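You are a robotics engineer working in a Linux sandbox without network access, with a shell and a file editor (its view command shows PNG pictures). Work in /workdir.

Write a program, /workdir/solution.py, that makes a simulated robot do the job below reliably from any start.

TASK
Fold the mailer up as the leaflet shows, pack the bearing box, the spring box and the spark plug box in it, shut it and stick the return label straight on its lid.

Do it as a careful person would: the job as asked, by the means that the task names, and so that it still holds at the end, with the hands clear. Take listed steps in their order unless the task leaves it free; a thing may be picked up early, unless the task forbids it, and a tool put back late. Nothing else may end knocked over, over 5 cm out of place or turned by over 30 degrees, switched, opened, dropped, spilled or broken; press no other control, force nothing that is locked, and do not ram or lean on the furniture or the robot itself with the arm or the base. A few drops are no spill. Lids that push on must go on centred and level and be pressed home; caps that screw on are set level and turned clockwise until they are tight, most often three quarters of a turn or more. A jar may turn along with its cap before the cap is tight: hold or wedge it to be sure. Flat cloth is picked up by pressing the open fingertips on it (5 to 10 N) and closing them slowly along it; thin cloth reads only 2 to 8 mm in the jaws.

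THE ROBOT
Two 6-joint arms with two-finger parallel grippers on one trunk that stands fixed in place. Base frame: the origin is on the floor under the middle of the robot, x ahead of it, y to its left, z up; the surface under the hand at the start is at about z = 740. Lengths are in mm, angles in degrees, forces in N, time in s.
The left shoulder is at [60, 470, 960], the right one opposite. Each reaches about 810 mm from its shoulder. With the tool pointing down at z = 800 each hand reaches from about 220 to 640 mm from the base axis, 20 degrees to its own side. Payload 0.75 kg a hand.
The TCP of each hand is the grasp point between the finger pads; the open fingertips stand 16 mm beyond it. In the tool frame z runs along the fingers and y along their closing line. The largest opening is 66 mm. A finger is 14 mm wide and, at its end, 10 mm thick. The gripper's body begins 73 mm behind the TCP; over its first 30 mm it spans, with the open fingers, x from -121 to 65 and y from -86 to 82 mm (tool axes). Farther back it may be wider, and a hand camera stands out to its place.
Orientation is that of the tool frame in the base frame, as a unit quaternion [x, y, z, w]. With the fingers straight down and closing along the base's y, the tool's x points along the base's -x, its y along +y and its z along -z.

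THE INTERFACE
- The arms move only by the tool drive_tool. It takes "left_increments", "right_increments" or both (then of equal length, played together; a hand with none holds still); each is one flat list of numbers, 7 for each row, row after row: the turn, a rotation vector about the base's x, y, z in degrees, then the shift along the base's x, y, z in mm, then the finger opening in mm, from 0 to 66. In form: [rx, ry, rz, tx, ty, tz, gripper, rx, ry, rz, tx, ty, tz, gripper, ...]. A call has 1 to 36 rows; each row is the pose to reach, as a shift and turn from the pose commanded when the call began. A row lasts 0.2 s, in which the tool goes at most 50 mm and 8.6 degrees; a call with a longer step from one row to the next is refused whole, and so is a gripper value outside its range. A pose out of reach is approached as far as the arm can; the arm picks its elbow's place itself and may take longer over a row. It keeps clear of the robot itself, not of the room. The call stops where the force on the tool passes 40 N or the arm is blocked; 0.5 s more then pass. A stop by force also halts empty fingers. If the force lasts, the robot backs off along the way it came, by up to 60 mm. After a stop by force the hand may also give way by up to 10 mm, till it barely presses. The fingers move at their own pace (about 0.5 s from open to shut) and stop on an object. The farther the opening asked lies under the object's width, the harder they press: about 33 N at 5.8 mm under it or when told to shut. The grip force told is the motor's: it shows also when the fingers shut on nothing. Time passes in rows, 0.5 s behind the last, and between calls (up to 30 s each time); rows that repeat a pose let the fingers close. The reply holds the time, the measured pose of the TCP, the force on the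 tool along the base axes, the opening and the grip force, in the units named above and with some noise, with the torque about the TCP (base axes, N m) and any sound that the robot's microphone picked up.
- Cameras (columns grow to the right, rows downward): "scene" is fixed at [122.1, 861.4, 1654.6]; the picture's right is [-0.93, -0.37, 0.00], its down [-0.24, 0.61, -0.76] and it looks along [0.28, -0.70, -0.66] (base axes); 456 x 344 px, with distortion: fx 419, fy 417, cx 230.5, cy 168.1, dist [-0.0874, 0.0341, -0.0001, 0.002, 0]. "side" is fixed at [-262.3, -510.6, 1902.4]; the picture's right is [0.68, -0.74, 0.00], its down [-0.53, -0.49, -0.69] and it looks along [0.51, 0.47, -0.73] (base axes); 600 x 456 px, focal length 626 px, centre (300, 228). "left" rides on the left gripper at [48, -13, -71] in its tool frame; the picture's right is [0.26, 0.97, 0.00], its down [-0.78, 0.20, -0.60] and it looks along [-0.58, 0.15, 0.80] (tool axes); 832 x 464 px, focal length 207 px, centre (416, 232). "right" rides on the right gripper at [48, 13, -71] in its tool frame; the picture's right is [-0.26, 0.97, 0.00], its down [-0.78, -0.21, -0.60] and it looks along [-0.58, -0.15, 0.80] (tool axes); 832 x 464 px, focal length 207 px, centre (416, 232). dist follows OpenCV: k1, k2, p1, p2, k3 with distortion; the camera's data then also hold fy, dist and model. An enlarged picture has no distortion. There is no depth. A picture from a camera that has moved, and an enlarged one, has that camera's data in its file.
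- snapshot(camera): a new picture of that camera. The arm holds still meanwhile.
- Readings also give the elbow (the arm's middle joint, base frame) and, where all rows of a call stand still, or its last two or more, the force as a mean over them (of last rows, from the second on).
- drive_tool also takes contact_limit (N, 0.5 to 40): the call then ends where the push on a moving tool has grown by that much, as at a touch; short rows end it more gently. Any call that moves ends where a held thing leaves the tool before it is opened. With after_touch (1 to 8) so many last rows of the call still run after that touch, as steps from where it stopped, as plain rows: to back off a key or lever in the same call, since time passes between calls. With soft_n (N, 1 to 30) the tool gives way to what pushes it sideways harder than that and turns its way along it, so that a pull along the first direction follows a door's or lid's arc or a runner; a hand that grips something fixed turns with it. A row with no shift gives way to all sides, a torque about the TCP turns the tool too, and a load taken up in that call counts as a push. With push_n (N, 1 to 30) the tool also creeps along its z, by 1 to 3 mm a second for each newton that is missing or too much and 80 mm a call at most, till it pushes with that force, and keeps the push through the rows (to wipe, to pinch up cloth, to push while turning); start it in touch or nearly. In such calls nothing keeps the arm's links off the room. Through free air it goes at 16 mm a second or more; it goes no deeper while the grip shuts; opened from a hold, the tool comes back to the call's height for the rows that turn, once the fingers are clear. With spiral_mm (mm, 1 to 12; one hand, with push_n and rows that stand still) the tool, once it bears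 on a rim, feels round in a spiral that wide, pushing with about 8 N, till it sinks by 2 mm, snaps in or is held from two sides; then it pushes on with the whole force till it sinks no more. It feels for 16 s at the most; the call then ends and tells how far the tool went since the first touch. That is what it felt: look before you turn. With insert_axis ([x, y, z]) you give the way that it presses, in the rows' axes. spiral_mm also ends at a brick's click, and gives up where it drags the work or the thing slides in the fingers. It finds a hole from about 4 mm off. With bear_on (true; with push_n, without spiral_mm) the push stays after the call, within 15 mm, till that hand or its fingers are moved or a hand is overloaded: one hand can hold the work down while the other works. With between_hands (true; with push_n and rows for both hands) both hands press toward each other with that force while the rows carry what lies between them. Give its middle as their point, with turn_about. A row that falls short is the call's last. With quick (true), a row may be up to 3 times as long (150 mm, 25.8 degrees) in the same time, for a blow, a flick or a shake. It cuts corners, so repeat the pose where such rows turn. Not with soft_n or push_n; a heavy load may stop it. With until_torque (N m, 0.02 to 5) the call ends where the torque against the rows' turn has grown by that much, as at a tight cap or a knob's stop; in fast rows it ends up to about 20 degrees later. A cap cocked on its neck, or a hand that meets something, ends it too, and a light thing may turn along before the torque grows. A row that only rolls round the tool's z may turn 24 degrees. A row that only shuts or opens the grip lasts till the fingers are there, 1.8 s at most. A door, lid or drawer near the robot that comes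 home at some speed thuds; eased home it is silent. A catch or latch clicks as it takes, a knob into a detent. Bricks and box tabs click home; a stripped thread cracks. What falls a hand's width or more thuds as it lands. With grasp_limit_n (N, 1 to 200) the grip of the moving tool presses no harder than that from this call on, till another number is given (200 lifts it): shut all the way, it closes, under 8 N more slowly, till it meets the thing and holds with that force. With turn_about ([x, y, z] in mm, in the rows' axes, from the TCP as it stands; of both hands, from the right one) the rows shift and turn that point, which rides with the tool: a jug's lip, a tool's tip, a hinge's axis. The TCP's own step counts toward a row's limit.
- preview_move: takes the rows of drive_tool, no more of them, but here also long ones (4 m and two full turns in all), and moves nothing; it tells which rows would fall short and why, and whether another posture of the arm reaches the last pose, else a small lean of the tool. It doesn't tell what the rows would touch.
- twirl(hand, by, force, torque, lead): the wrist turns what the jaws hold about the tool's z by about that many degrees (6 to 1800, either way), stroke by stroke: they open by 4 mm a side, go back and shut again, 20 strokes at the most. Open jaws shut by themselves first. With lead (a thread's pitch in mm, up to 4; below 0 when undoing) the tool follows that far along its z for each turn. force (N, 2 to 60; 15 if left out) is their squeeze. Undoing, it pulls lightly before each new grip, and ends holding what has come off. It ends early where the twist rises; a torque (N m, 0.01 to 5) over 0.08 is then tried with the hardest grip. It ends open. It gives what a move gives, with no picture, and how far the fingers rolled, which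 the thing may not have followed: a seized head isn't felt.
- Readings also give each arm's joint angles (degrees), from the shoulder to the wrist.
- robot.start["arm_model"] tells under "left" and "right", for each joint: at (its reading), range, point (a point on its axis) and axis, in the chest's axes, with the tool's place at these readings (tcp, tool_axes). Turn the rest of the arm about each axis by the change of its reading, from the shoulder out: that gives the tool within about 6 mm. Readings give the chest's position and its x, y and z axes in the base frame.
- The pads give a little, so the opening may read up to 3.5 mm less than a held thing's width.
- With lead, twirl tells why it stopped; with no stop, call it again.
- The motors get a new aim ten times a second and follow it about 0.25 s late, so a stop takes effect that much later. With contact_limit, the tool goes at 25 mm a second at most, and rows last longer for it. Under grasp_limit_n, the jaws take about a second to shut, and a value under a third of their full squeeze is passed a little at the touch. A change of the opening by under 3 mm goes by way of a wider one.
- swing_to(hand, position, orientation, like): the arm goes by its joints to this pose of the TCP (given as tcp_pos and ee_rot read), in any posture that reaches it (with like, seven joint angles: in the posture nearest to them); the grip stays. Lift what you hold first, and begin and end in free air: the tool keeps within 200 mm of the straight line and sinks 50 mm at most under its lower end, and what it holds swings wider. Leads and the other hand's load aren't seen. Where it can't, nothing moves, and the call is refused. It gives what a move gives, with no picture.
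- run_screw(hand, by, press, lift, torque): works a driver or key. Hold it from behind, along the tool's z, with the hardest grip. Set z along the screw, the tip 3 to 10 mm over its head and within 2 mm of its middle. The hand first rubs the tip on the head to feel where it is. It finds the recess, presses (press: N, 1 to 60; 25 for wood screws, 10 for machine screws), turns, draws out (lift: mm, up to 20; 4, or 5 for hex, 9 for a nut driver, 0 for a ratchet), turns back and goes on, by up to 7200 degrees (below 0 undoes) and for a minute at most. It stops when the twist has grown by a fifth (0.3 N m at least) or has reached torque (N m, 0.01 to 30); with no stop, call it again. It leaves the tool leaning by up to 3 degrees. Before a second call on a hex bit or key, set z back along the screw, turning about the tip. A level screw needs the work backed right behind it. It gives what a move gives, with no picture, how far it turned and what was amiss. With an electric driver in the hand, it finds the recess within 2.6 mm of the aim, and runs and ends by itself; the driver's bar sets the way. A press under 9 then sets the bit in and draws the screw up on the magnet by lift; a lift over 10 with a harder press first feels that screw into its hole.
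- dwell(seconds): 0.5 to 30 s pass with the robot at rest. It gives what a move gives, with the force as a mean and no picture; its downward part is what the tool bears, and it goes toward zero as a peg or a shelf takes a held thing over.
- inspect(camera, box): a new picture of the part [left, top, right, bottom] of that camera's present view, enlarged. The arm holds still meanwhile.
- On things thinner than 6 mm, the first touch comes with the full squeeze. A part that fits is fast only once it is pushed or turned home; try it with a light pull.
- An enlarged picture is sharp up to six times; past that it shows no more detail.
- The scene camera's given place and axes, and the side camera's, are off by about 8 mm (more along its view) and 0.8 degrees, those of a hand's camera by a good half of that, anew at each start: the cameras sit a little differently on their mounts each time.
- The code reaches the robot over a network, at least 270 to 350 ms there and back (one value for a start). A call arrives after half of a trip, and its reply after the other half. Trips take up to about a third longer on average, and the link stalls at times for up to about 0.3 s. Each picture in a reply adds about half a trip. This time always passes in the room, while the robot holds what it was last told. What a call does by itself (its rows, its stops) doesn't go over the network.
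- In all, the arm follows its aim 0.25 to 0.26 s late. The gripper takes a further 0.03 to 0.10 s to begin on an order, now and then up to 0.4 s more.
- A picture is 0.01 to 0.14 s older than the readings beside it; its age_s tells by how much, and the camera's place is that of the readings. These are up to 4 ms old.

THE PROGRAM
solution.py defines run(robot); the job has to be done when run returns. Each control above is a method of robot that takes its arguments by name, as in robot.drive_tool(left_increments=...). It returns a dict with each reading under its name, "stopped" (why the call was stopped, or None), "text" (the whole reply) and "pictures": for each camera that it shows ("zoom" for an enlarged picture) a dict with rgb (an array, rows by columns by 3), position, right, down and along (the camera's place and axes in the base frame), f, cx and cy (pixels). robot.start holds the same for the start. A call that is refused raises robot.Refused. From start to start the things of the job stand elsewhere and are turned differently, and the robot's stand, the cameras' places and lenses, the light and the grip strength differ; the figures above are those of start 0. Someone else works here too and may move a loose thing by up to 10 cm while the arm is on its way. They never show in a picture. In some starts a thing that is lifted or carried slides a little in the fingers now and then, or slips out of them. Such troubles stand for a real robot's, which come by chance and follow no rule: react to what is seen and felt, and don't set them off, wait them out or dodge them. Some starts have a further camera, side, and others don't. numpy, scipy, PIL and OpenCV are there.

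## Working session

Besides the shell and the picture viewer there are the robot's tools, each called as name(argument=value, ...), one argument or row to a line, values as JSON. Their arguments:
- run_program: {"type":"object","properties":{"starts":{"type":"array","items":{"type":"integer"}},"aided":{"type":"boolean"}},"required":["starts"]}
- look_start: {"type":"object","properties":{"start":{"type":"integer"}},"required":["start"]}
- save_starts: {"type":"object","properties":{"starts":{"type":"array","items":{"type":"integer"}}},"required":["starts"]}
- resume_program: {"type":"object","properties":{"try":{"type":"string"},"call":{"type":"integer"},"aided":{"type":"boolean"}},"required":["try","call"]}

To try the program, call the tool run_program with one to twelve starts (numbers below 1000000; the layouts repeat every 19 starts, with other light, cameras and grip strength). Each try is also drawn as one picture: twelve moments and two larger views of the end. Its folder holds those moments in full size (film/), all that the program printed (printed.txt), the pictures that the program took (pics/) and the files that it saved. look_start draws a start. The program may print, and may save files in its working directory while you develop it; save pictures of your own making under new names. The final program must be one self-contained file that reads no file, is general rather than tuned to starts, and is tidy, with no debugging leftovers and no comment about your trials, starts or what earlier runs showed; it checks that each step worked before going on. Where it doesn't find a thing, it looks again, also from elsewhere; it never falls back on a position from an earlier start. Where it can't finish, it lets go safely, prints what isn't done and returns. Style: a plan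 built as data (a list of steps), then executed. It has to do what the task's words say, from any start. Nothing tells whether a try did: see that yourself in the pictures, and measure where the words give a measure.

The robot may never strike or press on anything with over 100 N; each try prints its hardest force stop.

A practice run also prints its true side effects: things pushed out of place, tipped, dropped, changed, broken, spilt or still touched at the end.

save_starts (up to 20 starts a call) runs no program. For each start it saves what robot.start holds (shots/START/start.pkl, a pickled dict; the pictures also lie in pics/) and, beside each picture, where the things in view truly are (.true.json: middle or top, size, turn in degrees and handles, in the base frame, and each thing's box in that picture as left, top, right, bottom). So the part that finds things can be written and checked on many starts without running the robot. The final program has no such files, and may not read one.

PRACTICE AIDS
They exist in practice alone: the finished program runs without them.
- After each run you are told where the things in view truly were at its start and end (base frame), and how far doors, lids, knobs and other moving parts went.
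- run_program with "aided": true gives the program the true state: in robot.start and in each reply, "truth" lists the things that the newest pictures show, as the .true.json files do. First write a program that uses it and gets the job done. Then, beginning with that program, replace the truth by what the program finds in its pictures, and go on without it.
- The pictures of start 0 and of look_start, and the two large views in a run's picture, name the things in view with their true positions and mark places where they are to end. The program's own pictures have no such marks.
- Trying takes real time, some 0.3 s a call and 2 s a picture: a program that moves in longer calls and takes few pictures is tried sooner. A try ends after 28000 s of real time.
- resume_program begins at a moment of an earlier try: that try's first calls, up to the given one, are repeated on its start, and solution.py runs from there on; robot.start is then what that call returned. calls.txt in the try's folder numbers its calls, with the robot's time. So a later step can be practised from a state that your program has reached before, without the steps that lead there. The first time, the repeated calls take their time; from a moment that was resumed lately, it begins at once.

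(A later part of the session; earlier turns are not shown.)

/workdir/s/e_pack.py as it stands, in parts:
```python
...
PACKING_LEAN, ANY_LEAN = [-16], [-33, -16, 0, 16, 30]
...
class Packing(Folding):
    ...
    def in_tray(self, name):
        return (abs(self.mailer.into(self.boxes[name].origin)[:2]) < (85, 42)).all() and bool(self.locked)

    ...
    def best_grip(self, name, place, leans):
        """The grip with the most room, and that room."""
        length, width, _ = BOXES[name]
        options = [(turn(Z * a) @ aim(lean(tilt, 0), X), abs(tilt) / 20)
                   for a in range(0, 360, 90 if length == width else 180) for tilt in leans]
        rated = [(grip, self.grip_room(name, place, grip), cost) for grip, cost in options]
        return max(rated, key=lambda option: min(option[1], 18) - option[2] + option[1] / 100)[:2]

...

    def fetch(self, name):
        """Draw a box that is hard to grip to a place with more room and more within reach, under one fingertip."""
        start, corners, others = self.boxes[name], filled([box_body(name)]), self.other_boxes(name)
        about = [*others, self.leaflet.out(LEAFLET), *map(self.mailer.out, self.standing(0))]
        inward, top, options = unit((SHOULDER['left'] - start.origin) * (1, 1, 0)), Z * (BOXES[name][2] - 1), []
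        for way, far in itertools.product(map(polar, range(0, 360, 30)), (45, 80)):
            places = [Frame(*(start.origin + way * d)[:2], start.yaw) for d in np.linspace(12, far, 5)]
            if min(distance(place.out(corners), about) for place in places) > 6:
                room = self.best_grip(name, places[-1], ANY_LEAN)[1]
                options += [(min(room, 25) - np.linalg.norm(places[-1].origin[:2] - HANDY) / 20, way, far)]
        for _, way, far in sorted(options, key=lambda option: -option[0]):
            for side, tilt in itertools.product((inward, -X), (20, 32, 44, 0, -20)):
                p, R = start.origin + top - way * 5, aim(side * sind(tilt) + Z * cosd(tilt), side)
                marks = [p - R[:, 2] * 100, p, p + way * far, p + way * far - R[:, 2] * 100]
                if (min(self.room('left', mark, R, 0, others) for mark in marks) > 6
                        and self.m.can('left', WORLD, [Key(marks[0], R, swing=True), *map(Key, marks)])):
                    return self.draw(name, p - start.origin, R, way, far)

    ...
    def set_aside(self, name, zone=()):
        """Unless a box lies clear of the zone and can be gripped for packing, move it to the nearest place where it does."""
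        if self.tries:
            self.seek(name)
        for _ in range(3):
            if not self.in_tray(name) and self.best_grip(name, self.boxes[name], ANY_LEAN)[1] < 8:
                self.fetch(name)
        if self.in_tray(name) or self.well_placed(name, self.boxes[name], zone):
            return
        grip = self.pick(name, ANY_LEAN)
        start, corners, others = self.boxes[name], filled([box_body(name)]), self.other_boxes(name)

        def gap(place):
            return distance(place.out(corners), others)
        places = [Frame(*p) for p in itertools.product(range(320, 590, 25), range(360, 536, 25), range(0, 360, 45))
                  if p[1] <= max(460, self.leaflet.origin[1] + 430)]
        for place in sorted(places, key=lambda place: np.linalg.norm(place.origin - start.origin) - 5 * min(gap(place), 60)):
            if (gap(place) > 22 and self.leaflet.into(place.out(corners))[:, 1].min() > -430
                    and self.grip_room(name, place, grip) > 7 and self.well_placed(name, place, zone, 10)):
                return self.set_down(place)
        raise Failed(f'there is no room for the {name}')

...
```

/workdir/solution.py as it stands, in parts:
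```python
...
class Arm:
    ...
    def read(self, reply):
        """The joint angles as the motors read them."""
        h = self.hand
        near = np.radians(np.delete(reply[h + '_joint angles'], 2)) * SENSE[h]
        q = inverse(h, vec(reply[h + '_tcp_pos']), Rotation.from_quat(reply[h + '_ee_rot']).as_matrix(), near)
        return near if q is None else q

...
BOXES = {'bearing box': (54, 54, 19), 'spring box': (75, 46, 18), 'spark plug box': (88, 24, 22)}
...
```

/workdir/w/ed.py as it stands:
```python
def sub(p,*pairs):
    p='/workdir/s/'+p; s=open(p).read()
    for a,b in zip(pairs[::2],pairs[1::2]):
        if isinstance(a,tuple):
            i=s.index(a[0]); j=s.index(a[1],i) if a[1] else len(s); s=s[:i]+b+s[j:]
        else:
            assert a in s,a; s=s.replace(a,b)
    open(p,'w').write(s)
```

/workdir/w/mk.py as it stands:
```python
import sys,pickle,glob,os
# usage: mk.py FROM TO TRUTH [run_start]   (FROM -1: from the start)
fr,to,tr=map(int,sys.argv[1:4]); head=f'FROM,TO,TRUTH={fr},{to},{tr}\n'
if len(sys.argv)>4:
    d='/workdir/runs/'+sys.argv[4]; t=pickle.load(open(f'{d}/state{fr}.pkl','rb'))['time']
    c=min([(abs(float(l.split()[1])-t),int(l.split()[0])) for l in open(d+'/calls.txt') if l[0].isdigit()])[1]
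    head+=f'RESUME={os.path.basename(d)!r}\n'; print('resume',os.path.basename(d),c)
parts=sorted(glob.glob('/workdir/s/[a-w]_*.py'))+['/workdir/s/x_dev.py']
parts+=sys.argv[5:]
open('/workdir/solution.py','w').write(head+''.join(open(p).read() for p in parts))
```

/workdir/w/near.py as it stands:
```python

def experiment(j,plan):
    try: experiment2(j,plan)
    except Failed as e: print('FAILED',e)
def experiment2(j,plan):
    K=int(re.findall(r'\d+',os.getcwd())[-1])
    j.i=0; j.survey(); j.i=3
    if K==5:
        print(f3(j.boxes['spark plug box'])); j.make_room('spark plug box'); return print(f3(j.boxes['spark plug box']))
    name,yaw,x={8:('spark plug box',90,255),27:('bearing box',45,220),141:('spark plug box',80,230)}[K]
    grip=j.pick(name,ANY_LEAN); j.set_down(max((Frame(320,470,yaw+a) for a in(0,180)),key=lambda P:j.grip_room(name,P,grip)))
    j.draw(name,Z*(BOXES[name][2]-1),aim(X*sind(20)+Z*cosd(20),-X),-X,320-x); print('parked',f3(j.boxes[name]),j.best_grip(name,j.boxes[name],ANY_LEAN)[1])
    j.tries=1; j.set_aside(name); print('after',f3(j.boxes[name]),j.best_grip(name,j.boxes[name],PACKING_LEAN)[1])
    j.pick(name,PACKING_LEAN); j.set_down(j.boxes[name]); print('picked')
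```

```bash
cd /workdir; cat > /tmp/e.py <<'EOF'
exec(open('w/ed.py').read())
sub('e_pack.py',
'''    def fetch(self, name):
        """Draw a box that is hard to grip to a place with more room and more within reach, under one fingertip."""''',
'''    def fetch(self, name, depth):
        """Draw a box that is hard to grip to a place with more room and more within reach, under one fingertip."""''',
'''Z * (BOXES[name][2] - 1), []''', '''Z * (BOXES[name][2] - depth), []''',
'''        for _ in range(3):
            if not self.in_tray(name) and self.best_grip(name, self.boxes[name], ANY_LEAN)[1] < 8:
                self.fetch(name)''',
'''        for depth in (-1.5, 0, 1.5):
            if not self.in_tray(name) and self.best_grip(name, self.boxes[name], ANY_LEAN)[1] < 8:
                self.fetch(name, depth)''')
EOF
python3 /tmp/e.py; grep -n "depth" s/e_pack.py; python3 w/mk.py -1 99 0; cat w/near.py >> solution.py; python3 -m py_compile solution.py && echo ok
```

```text
65:    def fetch(self, name, depth):
69:        inward, top, options = unit((SHOULDER['left'] - start.origin) * (1, 1, 0)), Z * (BOXES[name][2] - depth), []
156:        for depth in (-1.5, 0, 1.5):
158:                self.fetch(name, depth)
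ok
```

run_program(
  starts=[8,27,141,5],
  aided=true,
)

```text
start 8: the program ran to its end; ended at 216 s after 94 calls; force stops 0; side effects: none; picture: runs/084_start8/film.png
truly, at the start (base frame, mm): mailer middle [330.0, 39.0, 741.0], turned -86.0 degrees; bearing box middle [405.0, 373.0, 749.0], turned -7.0 degrees; mailer inside top [334.0, 39.0, 743.0], turned -86.0 degrees; spring box middle [446.0, 529.0, 749.0], turned 155.0 degrees; spark plug box middle [294.0, 346.0, 751.0], turned 39.0 degrees; return label middle [451.0, -312.0, 815.0], turned -82.0 degrees; mailer front wall middle [243.0, 32.0, 741.0], turned to -0.0 degrees (shut 90.0, open 0.0); mailer right front ear middle [253.0, -92.0, 741.0], turned to -0.0 degrees (shut 90.0, open 0.0); mailer right outer wall middle [341.0, -96.0, 741.0], turned to -0.0 degrees (shut 90.0, open 0.0); mailer back wall middle [418.0, 46.0, 741.0], turned to -0.0 degrees (shut 90.0, open 0.0); mailer right wall top middle [343.0, -130.0, 741.0], turned to 0.0 degrees (shut 90.0, open 0.0); mailer right back ear middle [426.0, -79.0, 741.0], turned to 0.0 degrees (shut 90.0, open 0.0); mailer left front ear middle [234.0, 157.0, 741.0], turned to -0.0 degrees (shut 90.0, open 0.0); mailer right inner wall middle [346.0, -165.0, 741.0], turned to 0.0 degrees (shut 90.0, open 0.0); mailer left outer wall middle [320.0, 174.0, 741.0], turned to -0.0 degrees (shut 90.0, open 0.0); mailer left back ear middle [407.0, 170.0, 741.0], turned to 0.0 degrees (shut 90.0, open 0.0)
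truly, at the end (base frame, mm): mailer middle [330.0, 39.0, 741.0], turned -86.0 degrees; bearing box middle [405.0, 373.0, 749.0], turned -7.0 degrees; mailer inside top [334.0, 39.0, 743.0], turned -86.0 degrees; spring box middle [446.0, 529.0, 749.0], turned 155.0 degrees; spark plug box middle [334.0, 477.0, 751.0], turned 91.0 degrees; return label middle [451.0, -312.0, 815.0], turned -82.0 degrees; mailer left inner wall middle [315.0, 243.0, 741.0], turned to 0.0 degrees (shut 90.0, open 0.0); mailer left wall top middle [317.0, 208.0, 741.0], turned to 0.0 degrees (shut 90.0, open 0.0); mailer right inner wall middle [346.0, -165.0, 741.0], turned to 0.0 degrees (shut 90.0, open 0.0); label feeder middle [493.0, -306.0, 777.0], turned -82.0 degrees; mailer right wall top middle [343.0, -130.0, 741.0], turned to 0.0 degrees (shut 90.0, open 0.0); mailer left outer wall middle [320.0, 174.0, 741.0], turned to -0.0 degrees (shut 90.0, open 0.0); mailer left back ear middle [407.0, 170.0, 741.0], turned to 0.0 degrees (shut 90.0, open 0.0); mailer right outer wall middle [341.0, -96.0, 741.0], turned to -0.0 degrees (shut 90.0, open 0.0); mailer right front ear middle [253.0, -92.0, 741.0], turned to -0.0 degrees (shut 90.0, open 0.0); mailer left front ear middle [234.0, 157.0, 741.0], turned to -0.0 degrees (shut 90.0, open 0.0)
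truly, parts that move: mailer front wall turns from 90 (shut) to 0 (open) degrees: -0 at the start, -0 to -0 on the way, -0 at the end; mailer right front ear turns from 90 (shut) to 0 (open) degrees: -0 at the start, -0 to -0 on the way, -0 at the end; mailer right outer wall turns from 90 (shut) to 0 (open) degrees: -0 at the start, -0 to -0 on the way, -0 at the end; mailer back wall turns from 90 (shut) to 0 (open) degrees: -0 at the start, -0 to -0 on the way, -0 at the end; mailer right wall top turns from 90 (shut) to 0 (open) degrees: 0 at the start, 0 to 0 on the way, 0 at the end; mailer right back ear turns from 90 (shut) to 0 (open) degrees: 0 at the start, 0 to 0 on the way, 0 at the end; mailer left front ear turns from 90 (shut) to 0 (open) degrees: -0 at the start, -0 to -0 on the way, -0 at the end; mailer right inner wall turns from 90 (shut) to 0 (open) degrees: 0 at the start, 0 to 0 on the way, 0 at the end
parked [259.7 472.7  90.4] -6.0
after [337.8 473.4  90.1] 36.29283504106127
picked

start 27: the program ran to its end; ended at 217 s after 95 calls; force stops 0; side effects: none; picture: runs/084_start27/film.png
truly, at the start (base frame, mm): mailer middle [330.0, 39.0, 741.0], turned -86.0 degrees; bearing box middle [405.0, 373.0, 749.0], turned -7.0 degrees; mailer inside top [334.0, 39.0, 743.0], turned -86.0 degrees; spring box middle [446.0, 529.0, 749.0], turned 154.0 degrees; spark plug box middle [295.0, 346.0, 751.0], turned 39.0 degrees; return label middle [451.0, -312.0, 815.0], turned -82.0 degrees; mailer left inner wall middle [315.0, 242.0, 741.0], turned to 0.0 degrees (shut 90.0, open 0.0); mailer left wall top middle [317.0, 208.0, 741.0], turned to 0.0 degrees (shut 90.0, open 0.0); mailer front wall middle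 [243.0, 32.0, 741.0], turned to -0.0 degrees (shut 90.0, open 0.0); mailer left back ear middle [407.0, 170.0, 741.0], turned to 0.0 degrees (shut 90.0, open 0.0); mailer right front ear middle [253.0, -92.0, 741.0], turned to -0.0 degrees (shut 90.0, open 0.0); mailer left outer wall middle [320.0, 173.0, 741.0], turned to -0.0 degrees (shut 90.0, open 0.0); mailer right outer wall middle [341.0, -96.0, 741.0], turned to -0.0 degrees (shut 90.0, open 0.0); mailer right wall top middle [343.0, -131.0, 741.0], turned to 0.0 degrees (shut 90.0, open 0.0); mailer left lid wing middle [496.0, 167.0, 741.0], turned to 0.0 degrees (shut 90.0, open 0.0); mailer back wall middle [418.0, 46.0, 741.0], turned to -0.0 degrees (shut 90.0, open 0.0)
truly, at the end (base frame, mm): mailer middle [330.0, 39.0, 741.0], turned -86.0 degrees; bearing box middle [299.0, 474.0, 749.0], turned 46.0 degrees; mailer inside top [334.0, 39.0, 743.0], turned -86.0 degrees; spring box middle [446.0, 529.0, 749.0], turned 154.0 degrees; spark plug box middle [295.0, 346.0, 751.0], turned 39.0 degrees; return label middle [451.0, -312.0, 815.0], turned -82.0 degrees; mailer left inner wall middle [315.0, 242.0, 741.0], turned to 0.0 degrees (shut 90.0, open 0.0); mailer left wall top middle [317.0, 208.0, 741.0], turned to 0.0 degrees (shut 90.0, open 0.0); mailer right inner wall middle [346.0, -165.0, 741.0], turned to 0.0 degrees (shut 90.0, open 0.0); label feeder middle [493.0, -307.0, 777.0], turned -82.0 degrees; mailer right wall top middle [343.0, -131.0, 741.0], turned to 0.0 degrees (shut 90.0, open 0.0); mailer left outer wall middle [320.0, 173.0, 741.0], turned to -0.0 degrees (shut 90.0, open 0.0); mailer right outer wall middle [341.0, -96.0, 741.0], turned to -0.0 degrees (shut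 90.0, open 0.0); mailer left back ear middle [407.0, 170.0, 741.0], turned to 0.0 degrees (shut 90.0, open 0.0); mailer right front ear middle [253.0, -92.0, 741.0], turned to -0.0 degrees (shut 90.0, open 0.0); mailer left front ear middle [234.0, 157.0, 741.0], turned to -0.0 degrees (shut 90.0, open 0.0)
truly, parts that move: mailer left inner wall turns from 90 (shut) to 0 (open) degrees: 0 at the start, 0 to 0 on the way, 0 at the end; mailer left wall top turns from 90 (shut) to 0 (open) degrees: 0 at the start, 0 to 0 on the way, 0 at the end; mailer front wall turns from 90 (shut) to 0 (open) degrees: -0 at the start, -0 to -0 on the way, -0 at the end; mailer left back ear turns from 90 (shut) to 0 (open) degrees: 0 at the start, 0 to 0 on the way, 0 at the end; mailer right front ear turns from 90 (shut) to 0 (open) degrees: -0 at the start, -0 to -0 on the way, -0 at the end; mailer left outer wall turns from 90 (shut) to 0 (open) degrees: -0 at the start, -0 to -0 on the way, -0 at the end; mailer right outer wall turns from 90 (shut) to 0 (open) degrees: -0 at the start, -0 to -0 on the way, -0 at the end; mailer right wall top turns from 90 (shut) to 0 (open) degrees: 0 at the start, 0 to 0 on the way, 0 at the end
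parked [230.6 468.2  45.3] 1.6901221989028272
after [304.  469.   45.2] 35.61711379165682
picked

start 141: the program ran to its end; ended at 239 s after 101 calls; force stops 0; side effects: none; picture: runs/084_start141/film.png
truly, at the start (base frame, mm): mailer middle [330.0, 39.0, 741.0], turned -86.0 degrees; bearing box middle [405.0, 373.0, 749.0], turned -7.0 degrees; mailer inside top [334.0, 39.0, 743.0], turned -86.0 degrees; spring box middle [446.0, 529.0, 749.0], turned 155.0 degrees; spark plug box middle [294.0, 346.0, 751.0], turned 39.0 degrees; return label middle [451.0, -312.0, 815.0], turned -82.0 degrees; mailer back wall middle [418.0, 46.0, 741.0], turned to -0.0 degrees (shut 90.0, open 0.0); mailer right outer wall middle [341.0, -96.0, 741.0], turned to -0.0 degrees (shut 90.0, open 0.0); mailer right back ear middle [426.0, -79.0, 741.0], turned to 0.0 degrees (shut 90.0, open 0.0); mailer front wall middle [243.0, 32.0, 741.0], turned to -0.0 degrees (shut 90.0, open 0.0); mailer right wall top middle [343.0, -130.0, 741.0], turned to 0.0 degrees (shut 90.0, open 0.0); mailer right front ear middle [253.0, -92.0, 741.0], turned to -0.0 degrees (shut 90.0, open 0.0); mailer right inner wall middle [346.0, -165.0, 741.0], turned to 0.0 degrees (shut 90.0, open 0.0); mailer lid middle [504.0, 52.0, 741.0], turned to -0.0 degrees (shut 90.0, open 0.0); mailer right lid wing middle [513.0, -63.0, 741.0], turned to 0.0 degrees (shut 90.0, open 0.0); mailer left outer wall middle [320.0, 174.0, 741.0], turned to -0.0 degrees (shut 90.0, open 0.0)
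truly, at the end (base frame, mm): mailer middle [330.0, 39.0, 741.0], turned -86.0 degrees; bearing box middle [405.0, 373.0, 749.0], turned -7.0 degrees; mailer inside top [334.0, 39.0, 743.0], turned -86.0 degrees; spring box middle [446.0, 529.0, 749.0], turned 155.0 degrees; spark plug box middle [317.0, 475.0, 751.0], turned 86.0 degrees; return label middle [451.0, -312.0, 815.0], turned -82.0 degrees; mailer right inner wall middle [346.0, -165.0, 741.0], turned to 0.0 degrees (shut 90.0, open 0.0); mailer left inner wall middle [315.0, 243.0, 741.0], turned to 0.0 degrees (shut 90.0, open 0.0); label feeder middle [493.0, -306.0, 777.0], turned -82.0 degrees; mailer right wall top middle [343.0, -130.0, 741.0], turned to 0.0 degrees (shut 90.0, open 0.0); mailer right outer wall middle [341.0, -96.0, 741.0], turned to -0.0 degrees (shut 90.0, open 0.0); mailer left wall top middle [317.0, 208.0, 741.0], turned to 0.0 degrees (shut 90.0, open 0.0); mailer right front ear middle [253.0, -92.0, 741.0], turned to -0.0 degrees (shut 90.0, open 0.0); mailer right back ear middle [426.0, -79.0, 741.0], turned to 0.0 degrees (shut 90.0, open 0.0); mailer left outer wall middle [320.0, 174.0, 741.0], turned to -0.0 degrees (shut 90.0, open 0.0); mailer left back ear middle [407.0, 170.0, 741.0], turned to 0.0 degrees (shut 90.0, open 0.0)
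truly, parts that move: mailer back wall turns from 90 (shut) to 0 (open) degrees: -0 at the start, -0 to -0 on the way, -0 at the end; mailer right outer wall turns from 90 (shut) to 0 (open) degrees: -0 at the start, -0 to -0 on the way, -0 at the end; mailer right back ear turns from 90 (shut) to 0 (open) degrees: 0 at the start, 0 to 0 on the way, 0 at the end; mailer front wall turns from 90 (shut) to 0 (open) degrees: -0 at the start, -0 to -0 on the way, -0 at the end; mailer right wall top turns from 90 (shut) to 0 (open) degrees: 0 at the start, 0 to 0 on the way, 0 at the end; mailer right front ear turns from 90 (shut) to 0 (open) degrees: -0 at the start, -0 to -0 on the way, -0 at the end; mailer right inner wall turns from 90 (shut) to 0 (open) degrees: 0 at the start, 0 to 0 on the way, 0 at the end; mailer lid turns from 90 (shut) to 0 (open) degrees: -0 at the start, -0 to -0 on the way, -0 at the end
parked [241.  468.8  80.6] -6.0
after [320.5 469.5  85.6] 33.86043251412082
picked

start 5: the program ran to its end; ended at 157 s after 69 calls; force stops 0; side effects: none; picture: runs/084_start5/film.png
truly, at the start (base frame, mm): mailer middle [465.0, 20.0, 741.0], turned 106.0 degrees; bearing box middle [551.0, 372.0, 749.0], turned -24.0 degrees; mailer inside top [461.0, 19.0, 743.0], turned 106.0 degrees; spring box middle [332.0, 302.0, 749.0], turned 6.0 degrees; spark plug box middle [670.0, 286.0, 751.0], turned -102.0 degrees; return label middle [440.0, -383.0, 815.0], turned -73.0 degrees; mailer right inner wall middle [410.0, 216.0, 741.0], turned to 0.0 degrees (shut 90.0, open 0.0); mailer right wall top middle [419.0, 183.0, 741.0], turned to 0.0 degrees (shut 90.0, open 0.0); mailer right outer wall middle [428.0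, 150.0, 741.0], turned to -0.0 degrees (shut 90.0, open 0.0); mailer right front ear middle [515.0, 163.0, 741.0], turned to -0.0 degrees (shut 90.0, open 0.0); mailer lid middle [297.0, -27.0, 741.0], turned to -0.0 degrees (shut 90.0, open 0.0); mailer right back ear middle [348.0, 117.0, 741.0], turned to 0.0 degrees (shut 90.0, open 0.0); mailer tuck flap middle [217.0, -50.0, 741.0], turned to -0.0 degrees (shut 90.0, open 0.0); mailer left lid wing middle [328.0, -138.0, 741.0], turned to 0.0 degrees (shut 90.0, open 0.0); mailer back wall middle [380.0, -4.0, 741.0], turned to -0.0 degrees (shut 90.0, open 0.0); mailer right lid wing middle [265.0, 84.0, 741.0], turned to 0.0 degrees (shut 90.0, open 0.0)
truly, at the end (base frame, mm): mailer middle [465.0, 20.0, 741.0], turned 106.0 degrees; bearing box middle [551.0, 372.0, 749.0], turned -24.0 degrees; mailer inside top [461.0, 19.0, 743.0], turned 106.0 degrees; spring box middle [332.0, 302.0, 749.0], turned 6.0 degrees; spark plug box middle [453.0, 431.0, 751.0], turned -91.0 degrees; return label middle [440.0, -383.0, 815.0], turned -73.0 degrees; mailer right inner wall middle [410.0, 216.0, 741.0], turned to 0.0 degrees (shut 90.0, open 0.0); mailer right wall top middle [419.0, 183.0, 741.0], turned to 0.0 degrees (shut 90.0, open 0.0); mailer left lid wing middle [328.0, -138.0, 741.0], turned to 0.0 degrees (shut 90.0, open 0.0); mailer right front ear middle [515.0, 163.0, 741.0], turned to -0.0 degrees (shut 90.0, open 0.0); mailer right outer wall middle [428.0, 150.0, 741.0], turned to -0.0 degrees (shut 90.0, open 0.0); mailer left back ear middle [415.0, -124.0, 741.0], turned to 0.0 degrees (shut 90.0, open 0.0); label feeder middle [481.0, -371.0, 777.0], turned -73.0 degrees; mailer left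 inner wall middle [520.0, -177.0, 741.0], turned to 0.0 degrees (shut 90.0, open 0.0); mailer left wall top middle [511.0, -144.0, 741.0], turned to 0.0 degrees (shut 90.0, open 0.0); mailer left outer wall middle [501.0, -110.0, 741.0], turned to -0.0 degrees (shut 90.0, open 0.0)
truly, parts that move: mailer right inner wall turns from 90 (shut) to 0 (open) degrees: 0 at the start, 0 to 0 on the way, 0 at the end; mailer right wall top turns from 90 (shut) to 0 (open) degrees: 0 at the start, 0 to 0 on the way, 0 at the end; mailer right outer wall turns from 90 (shut) to 0 (open) degrees: -0 at the start, -0 to -0 on the way, -0 at the end; mailer right front ear turns from 90 (shut) to 0 (open) degrees: -0 at the start, -0 to -0 on the way, -0 at the end; mailer lid turns from 90 (shut) to 0 (open) degrees: -0 at the start, -0 to -0 on the way, -0 at the end; mailer right back ear turns from 90 (shut) to 0 (open) degrees: 0 at the start, 0 to 0 on the way, 0 at the end; mailer tuck flap turns from 90 (shut) to 0 (open) degrees: -0 at the start, -0 to -0 on the way, -0 at the end; mailer left lid wing turns from 90 (shut) to 0 (open) degrees: 0 at the start, 0 to 0 on the way, 0 at the end
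[662.8 294.2  77.3]
[444.5 434.8  89.7]
```

```bash
cd /workdir; cat s/[a-w]_*.py > solution.py; python3 -m py_compile solution.py && echo built; cat s/a_geo.py
```

```text
built
import copy
import functools
import itertools
import re

import cv2
import numpy as np
from scipy.optimize import least_squares
from scipy.spatial import ConvexHull
from scipy.spatial.distance import cdist
from scipy.spatial.transform import Rotation

HANDS = ('left', 'right')
TABLE = 740.0
X, Y, Z = np.eye(3)


class Failed(Exception):
    """A step did not come off."""


# ---------------------------------------------------------------- geometry

def vec(*a):
    return np.array(a, float).ravel()


def unit(v):
    v = np.asarray(v, float)
    return v / np.linalg.norm(v)


def sind(a):
    return np.sin(np.radians(a))


def cosd(a):
    return np.cos(np.radians(a))


def wrap(a, period=360):
    return (a + period / 2) % period - period / 2


def turn(rotvec):
    """Matrix of a rotation vector in degrees."""
    return cv2.Rodrigues(np.radians(np.asarray(rotvec, float)))[0]


def rotvec(R):
    return np.degrees(Rotation.from_matrix(R).as_rotvec())


def aim(body, camera):
    """Tool axes, from the way from fingertips to wrist and the side that the camera is on."""
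    z = -unit(body)
    x = unit(vec(camera) - z * (z @ vec(camera)))
    return np.column_stack([x, np.cross(z, x), z])


def lean(x, y):
    """The direction that leans from the vertical by these angles toward x and y."""
    return unit([np.tan(np.radians(x)), np.tan(np.radians(y)), 1])


def polar(azimuth, elevation=0):
    return vec(cosd(elevation) * cosd(azimuth), cosd(elevation) * sind(azimuth), sind(elevation))


def slant(azimuth, elevation, roll, side=1):
    """Tool axes with the wrist that way from the fingertips and the camera below, or their mirror image."""
    return aim(polar(azimuth, elevation) * (side, 1, 1), -Z) @ turn(Z * roll * side)


class Frame:
    """A place and heading on the table."""

    def __init__(self, x=0, y=0, yaw=0, z=TABLE):
        self.origin, self.yaw, self.R = vec(x, y, z), yaw, turn(Z * yaw)

    def out(self, p):
        return self.origin + np.asarray(p, float) @ self.R.T

    def into(self, p):
        return (np.asarray(p, float) - self.origin) @ self.R

    def moved(self, x=0, y=0, yaw=0, z=0):
        """The frame that lies at this place and heading in this one."""
        x, y, z = self.out((x, y, z))
        return Frame(x, y, self.yaw + yaw, z)

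    def near(self, other, shift, spin):
        return np.linalg.norm(self.origin - other.origin) < shift and abs(wrap(self.yaw - other.yaw)) < spin


WORLD = Frame(z=0)


# ---------------------------------------------------------------- the arms

TIP, FINGER, FLANK = 16.0, 9.0, 0.27
SHOULDER = {'left': vec(60, 470, 960), 'right': vec(60, -470, 960)}
SENSE = {'left': vec(-1, 1, 1, -1, 1, -1), 'right': np.ones(6)}
UPPER_ARM, FOREARM, HAND = vec(59.55, 0, 300), 300.0, 199.8
Q_MIN = np.radians([-175, -104, 2, -175, -105, -175])
Q_MAX = np.radians([175, 70, 178, 175, 126, 175])
STIFFNESS = vec(180, 260, 500, 70, 280, 10)


def about_y(a):
    c, s = np.cos(a), np.sin(a)
    return np.array([[c, 0, s], [0, 1, 0], [-s, 0, c]])


def about_z(a):
    c, s = np.cos(a), np.sin(a)
    return np.array([[c, -s, 0], [s, c, 0], [0, 0, 1]])


def chain(hand, q):
    """TCP, tool axes, and a point and the direction of each joint's axis."""
    R0 = about_z(q[0])
    R1 = R0 @ about_y(q[1])
    R2 = R1 @ about_y(q[2])
    R3 = R2 @ about_z(q[3])
    R4 = R3 @ about_y(q[4])
    R = R4 @ about_z(q[5])
    shoulder = SHOULDER[hand]
    elbow = shoulder + R1 @ UPPER_ARM
    wrist = elbow + R2[:, 2] * FOREARM
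    points = np.array([shoulder, shoulder, elbow, wrist, wrist, wrist])
    axes = np.array([Z, R0[:, 1], R0[:, 1], R2[:, 2], R3[:, 1], R4[:, 2]])
    return wrist + R[:, 2] * HAND, R, points, axes


def forward(hand, q):
    return chain(hand, q)[:2]


def postures(hand, p, R):
    """The joint angles for a TCP pose with the wrist either way, the more natural first; none out of reach."""
    w = p - R[:, 2] * HAND - SHOULDER[hand]
    upper, crook = np.linalg.norm(UPPER_ARM), np.arctan2(UPPER_ARM[0], UPPER_ARM[2])
    c = (w @ w - upper ** 2 - FOREARM ** 2) / (2 * upper * FOREARM)
    if abs(c) > 1:
        return []
    waist, bend = np.arctan2(w[1], w[0]), np.arccos(c)
    shoulder = (np.arctan2(np.hypot(w[0], w[1]), w[2]) - crook
                - np.arctan2(FOREARM * np.sin(bend), upper + FOREARM * c))
    W = (about_z(waist) @ about_y(shoulder + bend + crook)).T @ R
    options = [vec(waist, shoulder, bend + crook, np.arctan2(s * W[1, 2], s * W[0, 2]),
                   s * np.arccos(np.clip(W[2, 2], -1, 1)), np.arctan2(s * W[2, 1], -s * W[2, 0]))
               for s in (1, -1)]
    return sorted(options, key=lambda q: abs(q[3]) + 0.3 * abs(q[5]) + 9 * (leeway(q) < 5))


def inverse(hand, p, R, near=None):
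    """Joint angles for a TCP pose, or None out of reach."""
    return min(postures(hand, p, R), key=lambda q: 0 if near is None else abs(q - near).sum(), default=None)


def leeway(q):
    """Degrees to the nearest joint limit or to the stretched elbow."""
    if q is None:
        return -1.0
    return np.degrees(min((q - Q_MIN).min(), (Q_MAX - q).min(), q[2] - np.radians(20)))


def droop(hand, q):
    """How far the joints sag under the arm's weight, and how far they trail for friction."""
    _, R, points, axes = chain(hand, q)
    shoulder, elbow, wrist = points[[0, 2, 3]]
    torque = np.zeros(6)
    for mass, centre, joint in ((0.79, shoulder + (elbow - shoulder) * 0.85, 1),
                                (0.32, elbow + (wrist - elbow) * 0.35, 2),
                                (0.41, elbow + (wrist - elbow) * 0.85, 3),
                                (0.115, wrist + R[:, 2] * 47, 4),
                                (0.65, wrist + R[:, 2] * 95 - R[:, 0] * 12, 5)):
        arm = centre - points[:joint + 1]
        torque[:joint + 1] += (axes[:joint + 1, 1] * arm[:, 0] - axes[:joint + 1, 0] * arm[:, 1]) * mass * 0.00981
    sag = torque * vec(0, 0.18, 0.125, 1, 0.6, 2.8)
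    play = vec(0.17, 0.43, 0.3, 0.25, 0.33, 0.2) + abs(torque) * vec(0, 0.095, 0.04, 0, 0, 0)
    return np.radians(sag), np.radians(play)


def give(hand, q, force):
    """How far beyond their place the joints are aimed for the fingertips to push with this force."""
    p, R, points, axes = chain(hand, q)
    return np.cross(axes, (p + R[:, 2] * TIP - points) / 1000) @ force / STIFFNESS


def block(x, y, z):
    return np.array(list(itertools.product(x, y, z)), float)


def gripper_parts(opening):
    """The corners of the gripper's convex parts, in tool axes from between the fingertips."""
    parts = []
    for s in (1, -1):
        parts.append(np.vstack([block((-w, w), (s * (opening / 2 + a), s * (opening / 2 + b)), [-d])
                                for d, w, a, b in ((0, 6.5, 0, 9), (30, 16, 0, 17), (66, 28, 4, 28), (89, 28, 4, 28))]))
    return parts + [block((-25, 25), (-86, 86), (-120, -89)), block((25, 68), (-28, 28), (-115, -82)),
                    block((-121, -25), (-25, 25), (-155, -102)), block((-35, 35), (-42, 42), (-240, -120))]


GRIPPER = np.vstack(gripper_parts(30))


def faces(corners):
    return np.unique(ConvexHull(corners).equations.round(5), axis=0)


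def distance(points, bodies):
    """How near the points come to these convex bodies, at the least."""
    return min((points @ planes[:, :3].T + planes[:, 3]).max(1).min() for planes in map(faces, bodies))


def filled(parts):
    """Points all over these convex parts."""
    return np.vstack([np.linspace(a, b, int(np.linalg.norm(b - a) / 15) + 2)
                      for part in parts for a, b in itertools.combinations(part, 2)])


@functools.cache
def gripper_points(opening):
    return filled(gripper_parts(opening))


def gripper_at(hand, q):
    p, R = forward(hand, q)
    return p + (GRIPPER + Z * TIP) @ R.T


def lowest(hand, q):
    corners = gripper_at(hand, q)
    return corners[corners[:, 2].argmin()]


def raised(hand, q, floor):
    """These joint angles, with the shoulder lifted till the gripper is no lower than the floor."""
    for _ in range(3):
        p = lowest(hand, q)
        q = q - np.eye(6)[1] * max(floor - p[2], 0) / max((p - SHOULDER[hand]) @ about_z(q[0])[:, 0], 250)
    return q


# ---------------------------------------------------------------- the mailer

def mirrored(half):
    return list(half) + [(-x, y) for x, y in half[::-1]]


def make_panels():
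    """name: (parent, point on the hinge, the way it points when flat, outline), in the flat blank."""
    notch = [(0.01, -109), (5, -110.3), (9, -114), (10.5, -119.5)]
    panels = {
        'base': (None, (0, 0), (0, 1), mirrored([(103.3, -56.5), (103.3, 56.5)])),
        'front': ('base', (0, -56.5), (0, -1), mirrored(notch + [(100, -119.5), (100, -56.5)])),
        'back': ('base', (0, 56.5), (0, 1), mirrored([(100, 56.5), (100, 119.5)])),
        'lid': ('back', (0, 119.5), (0, 1), mirrored([(92, 119.5), (92, 229.5)])),
        'tuck': ('lid', (0, 229.5), (0, 1),
                 mirrored([(87, 229.5), (87, 265), (84, 275), (77, 282.5), (66.5, 285.5)])),
    }
    ear = [(100, 60), (148.5, 60), (151.5, 63), (151.5, 101.5), (127, 115), (100, 117.5)]
    edge = [(173.1, -53.5), (233, -50.5), (233, -40), (236, -38), (236, -20), (233, -18)]
    side = {
        'outer': ('base', 103.3, [(103.3, -57.5), (166.2, -57.5), (166.2, 57.5), (103.3, 57.5)]),
        'top': ('outer', 166.2, [(166.2, -53.5), (173.1, -53.5), (173.1, 53.5), (166.2, 53.5)]),
        'inner': ('top', 173.1, edge + [(x, -y) for x, y in edge[::-1]]),
        'front ear': ('front', 100, [(x, -y) for x, y in ear[::-1]]),
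        'back ear': ('back', 100, ear),
        'wing': ('lid', 92, [(92, 122.5), (100, 122.5), (110, 127), (122, 136), (135, 152), (145, 168),
                             (145, 203), (92, 222)]),
    }
    for hand, s in SIDE.items():
        for name, (parent, x, outline) in side.items():
            panels[f'{hand} {name}'] = (f'{hand} {parent}' if parent in side else parent, (s * x, 0), (s, 0),
                                        [(s * a, b) for a, b in outline[::s]])
    return {name: (parent, vec(*at, CARD / 2), vec(*way, 0), np.array([(*p, CARD / 2) for p in outline]))
            for name, (parent, at, way, outline) in panels.items()}


CARD = 3.0
SIDE = {'left': -1, 'right': 1}
OTHER = {'left': 'right', 'right': 'left'}
PANELS = make_panels()


HINGES = [name for name in PANELS if name != 'base' and not name.endswith('top')]


def bend_of(name, angles):
    """The narrow top of a side wall counts as bent like the inner wall, unless it has an angle of its own."""
    return angles.get(name, angles.get(name.replace('top', 'inner'), 0))


def fold_up(angles):
    """For each panel the rotation and shift from the flat blank, in the mailer's frame."""
    placed = {'base': (np.eye(3), np.zeros(3))}
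    for name, (parent, at, way, _) in PANELS.items():
        if parent:
            R0, t0 = placed[parent]
            R = turn(vec(way[1], -way[0], 0) * bend_of(name, angles))
            placed[name] = R0 @ R, t0 + R0 @ (at - R @ at)
    return placed


def pave(outline, step):
    """Points along a flat outline and over its inside."""
    rim = [a + (b - a) * t for a, b in zip(outline, np.roll(outline, -1, 0))
           for t in np.linspace(0, 1, int(np.linalg.norm(b - a) / step) + 1, endpoint=False)]
    low, high, flat = outline.min(0), outline.max(0), outline[:, :2].astype(np.float32)
    return np.array(rim + [(x, y, low[2]) for x in np.arange(low[0], high[0], step) for y in np.arange(low[1], high[1], step)
                           if cv2.pointPolygonTest(flat, (float(x), float(y)), False) > 0])


FACES = {name: pave(outline, 2) - Z * CARD / 2 for name, (*_, outline) in PANELS.items()}
SHUT_FINGERS = faces(np.vstack(gripper_parts(0)[:2]))


def stand_off(p, R, points, way):
    """How far along `way` the shut fingers at p must move to just touch these points."""
    depth = (points - p) @ R @ SHUT_FINGERS[:, :3].T + SHUT_FINGERS[:, 3]
    rate = SHUT_FINGERS[:, :3] @ (way @ R)
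    rate = np.where(abs(rate) < 1e-6, 1e-6, rate)
    enter = np.where(rate > 0, depth / rate, -np.inf).max(1)
    leave = np.where(rate < 0, depth / rate, np.inf).min(1)
    return leave[leave > enter].max()
```

```bash
cd /workdir; cat s/c_watch.py
```

```text
# ---------------------------------------------------------------- keeping track of things

BOXES = {'bearing box': (54, 54, 19), 'spring box': (75, 46, 18), 'spark plug box': (88, 24, 22)}
LABEL, FEEDER_TOP = rectangle(70, 80), 75.0
FEEDER = [block((-61, 61), (-19, 103), (-FEEDER_TOP, 0)), block((-35, 35), (-41, 0), (-FEEDER_TOP, 0))]
LEAFLET = np.vstack([block((-215, 215), (-3, 195), [0]), block((-215, 215), [132], [268])])
FAR_EYES = [(340, 260, 360, -90), (500, 300, 260, -40), (420, 290, 280, 165), (510, 270, 260, 70)]
NEAR_EYES = [(265, 30, 290, -95), (250, 30, 285, 136), (290, 135, 320, 20), (260, 75, 305, -40)]


def box_body(name):
    length, width, height = BOXES[name]
    return block((-length / 2, length / 2), (-width / 2, width / 2), (0, height))


def gaze(hand, x, y, height, roll, target=(375, 0)):
    """Put the camera here and point it at a spot on the table; y counts toward the hand's own side."""
    out = -SIDE[hand]
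    eye = vec(x, out * y, TABLE + height)
    R = aim(eye - (target[0], out * target[1], TABLE), polar(out * roll)) @ turn(Y * 14)
    return Key(eye - R @ vec(48, -out * 13, -87), R, 66, swing=True)


class Watching:
    """What is known of the things on the table, and how it is brought up to date.

    Poses on the mailer are in its frame: x to its right, y toward the lid, z up from the table.
    """

    def __init__(self, motion):
        self.m, self.errors = motion, None
        self.mailer = self.label = self.leaflet = None
        self.angles, self.boxes, self.views = dict.fromkeys(HINGES, 0.0), {}, []
        self.held, self.fresh, self.locked, self.loads, self.tries = None, False, {}, {}, 0

    def go(self, frame=None, carrying=False, **keys):
        self.fresh = False
        self.m.go(frame or self.mailer, keys, carrying)

    def where(self, hand):
        p, R = self.m.arms[hand].tips()
        return self.mailer.into(p), self.mailer.R.T @ R

    def feeder(self):
        return [self.label.out(part) for part in FEEDER] if self.label else []

    def shoot(self, *hands):
        self.m.wait(0.5)
        shots = [Shot(self.m, hand, self.feeder()) for hand in hands]
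        return [shot.corrected(self.errors[shot.hand]) for shot in shots] if self.errors else shots

    def shoot_from(self, **eyes):
        self.go(WORLD, **{hand: [gaze(hand, *eye)] for hand, eye in eyes.items()})
        return self.shoot(*eyes)

    def overview(self):
        """Both cameras high over their halves of the table; from elsewhere at each new try."""
        eye = 400 + self.tries % 2 * 40, 330 - self.tries % 3 * 35, 420, 180, (480, 250)
        return self.shoot_from(left=eye, right=eye)

    def survey(self):
        """Look at the flat blank from all round, which also shows the errors of the arms' readings; find the rest."""
        self.errors = None
        for hand in HANDS:
            self.m.settle(hand)
        shots = self.overview()
        for left, right in [*zip(FAR_EYES, NEAR_EYES), *zip(NEAR_EYES[::-1], FAR_EYES[::-1]), (FAR_EYES[0],) * 2]:
            shots += self.shoot_from(left=left, right=right)
        self.mailer, self.errors = calibrate(shots)
        for hand, arm in self.m.arms.items():
            arm.offset = np.radians(self.errors[hand][:6])
            self.m.settle(hand)
        views = [shot.corrected(self.errors[shot.hand]) for shot in shots]
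        self.leaflet, score = search(views, 'paper', TABLE, [rectangle(420, 16) + Y * 8], [rectangle(480, 40) - Y * 4],
                                     ((520, 900), (-250, 350)), range(-112, -67, 2))
        if score < 0.4:
            raise Failed('the leaflet is not to be seen')
        self.find_label(views)
        for name in BOXES:
            self.find_box(name, views)

    def find_label(self, views):
        place, score = search(views, 'paper', TABLE + FEEDER_TOP, [LABEL], [grown(LABEL, 20)],
                              ((230, 760), (-600, -150)), range(-156, -22, 4))
        if score < 0.35:
            raise Failed('the label is not to be seen')
        self.label = measure(views, 'paper', LABEL, place.moved(z=FEEDER_TOP))[0]

    def find_box(self, name, views):
        length, width, height = BOXES[name]
        outline = rectangle(length, width)
        place, score = search(views, name, TABLE + height * 0.8, [outline], [grown(outline, 20)],
                              ((170, 850), (-450, 700)), range(0, 180, 6))
        if score < 0.3:
            raise Failed(f'the {name} is not to be seen')
        self.boxes[name], seen = measure(views, name, box_body(name), place)
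        return seen

    def room(self, hand, p, R, opening=0, others=()):
        """How far a hand with its fingertips at p is from the limits of its joints and from what stands about."""
        reach = leeway(inverse(hand, p - R[:, 2] * TIP, R))
        about = [self.leaflet.out(LEAFLET), *self.feeder(), PLATFORM + (10, 0, 10), *others]
        return reach if reach < 0 else min(reach, distance(p + gripper_points(opening) @ R.T, about))

    def parked(self, hand, aslant=False):
        """Clear of the mailer, with the camera on it from the side or from a front corner."""
        s, square = SIDE[hand], turn(Z * (-90 - self.mailer.yaw))
        p, tilt, camera = ((195, -130, 275), (23, -25), -40) if aslant else ((215, -55, 245), (24, -8), 11)
        return Key(square @ (vec(p) * (s, 1, 1)), square @ aim(lean(*tilt) * (s, 1, 1), polar(camera) * (s, 1, 1)), 66, swing=True)

    def free_hands(self):
        return [hand for hand in HANDS if hand not in self.loads and not (self.held and self.held[0] == hand)]

    def look(self, bends=None, doubtful=()):
        """Park the free hands and see where the mailer is and how it is folded; see `follow`."""
        hands, self.views = self.free_hands(), []
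        for aslant in (False, True):
            self.go(**{hand: [self.parked(hand, aslant)] for hand in hands})
            self.views += self.shoot(*hands)
            if (aslant or not bends and len(hands) > 1) and self.track(bends or {}, doubtful):
                self.fresh = True
                return
        raise Failed('the mailer is not clearly seen')

    def track(self, bends, doubtful):
        shape, seen = follow(self.views, Shape(self.mailer, self.angles), bends, doubtful)
        if seen > 0.55:
            self.mailer, self.angles = shape.place, {**shape.angles, **self.locked}
        return seen > 0.55

    def check_mailer(self, views):
        """Make sure that the mailer still lies where it did; where these pictures leave a doubt, look for it."""
        before = self.mailer
        shape, seen = follow(views, Shape(before, self.angles), {}, ())
        if seen < 0.55 or not shape.place.near(before, 8, 3):
            self.look()
            if not self.mailer.near(before, 8, 3):
                raise Failed('the mailer has moved')
```

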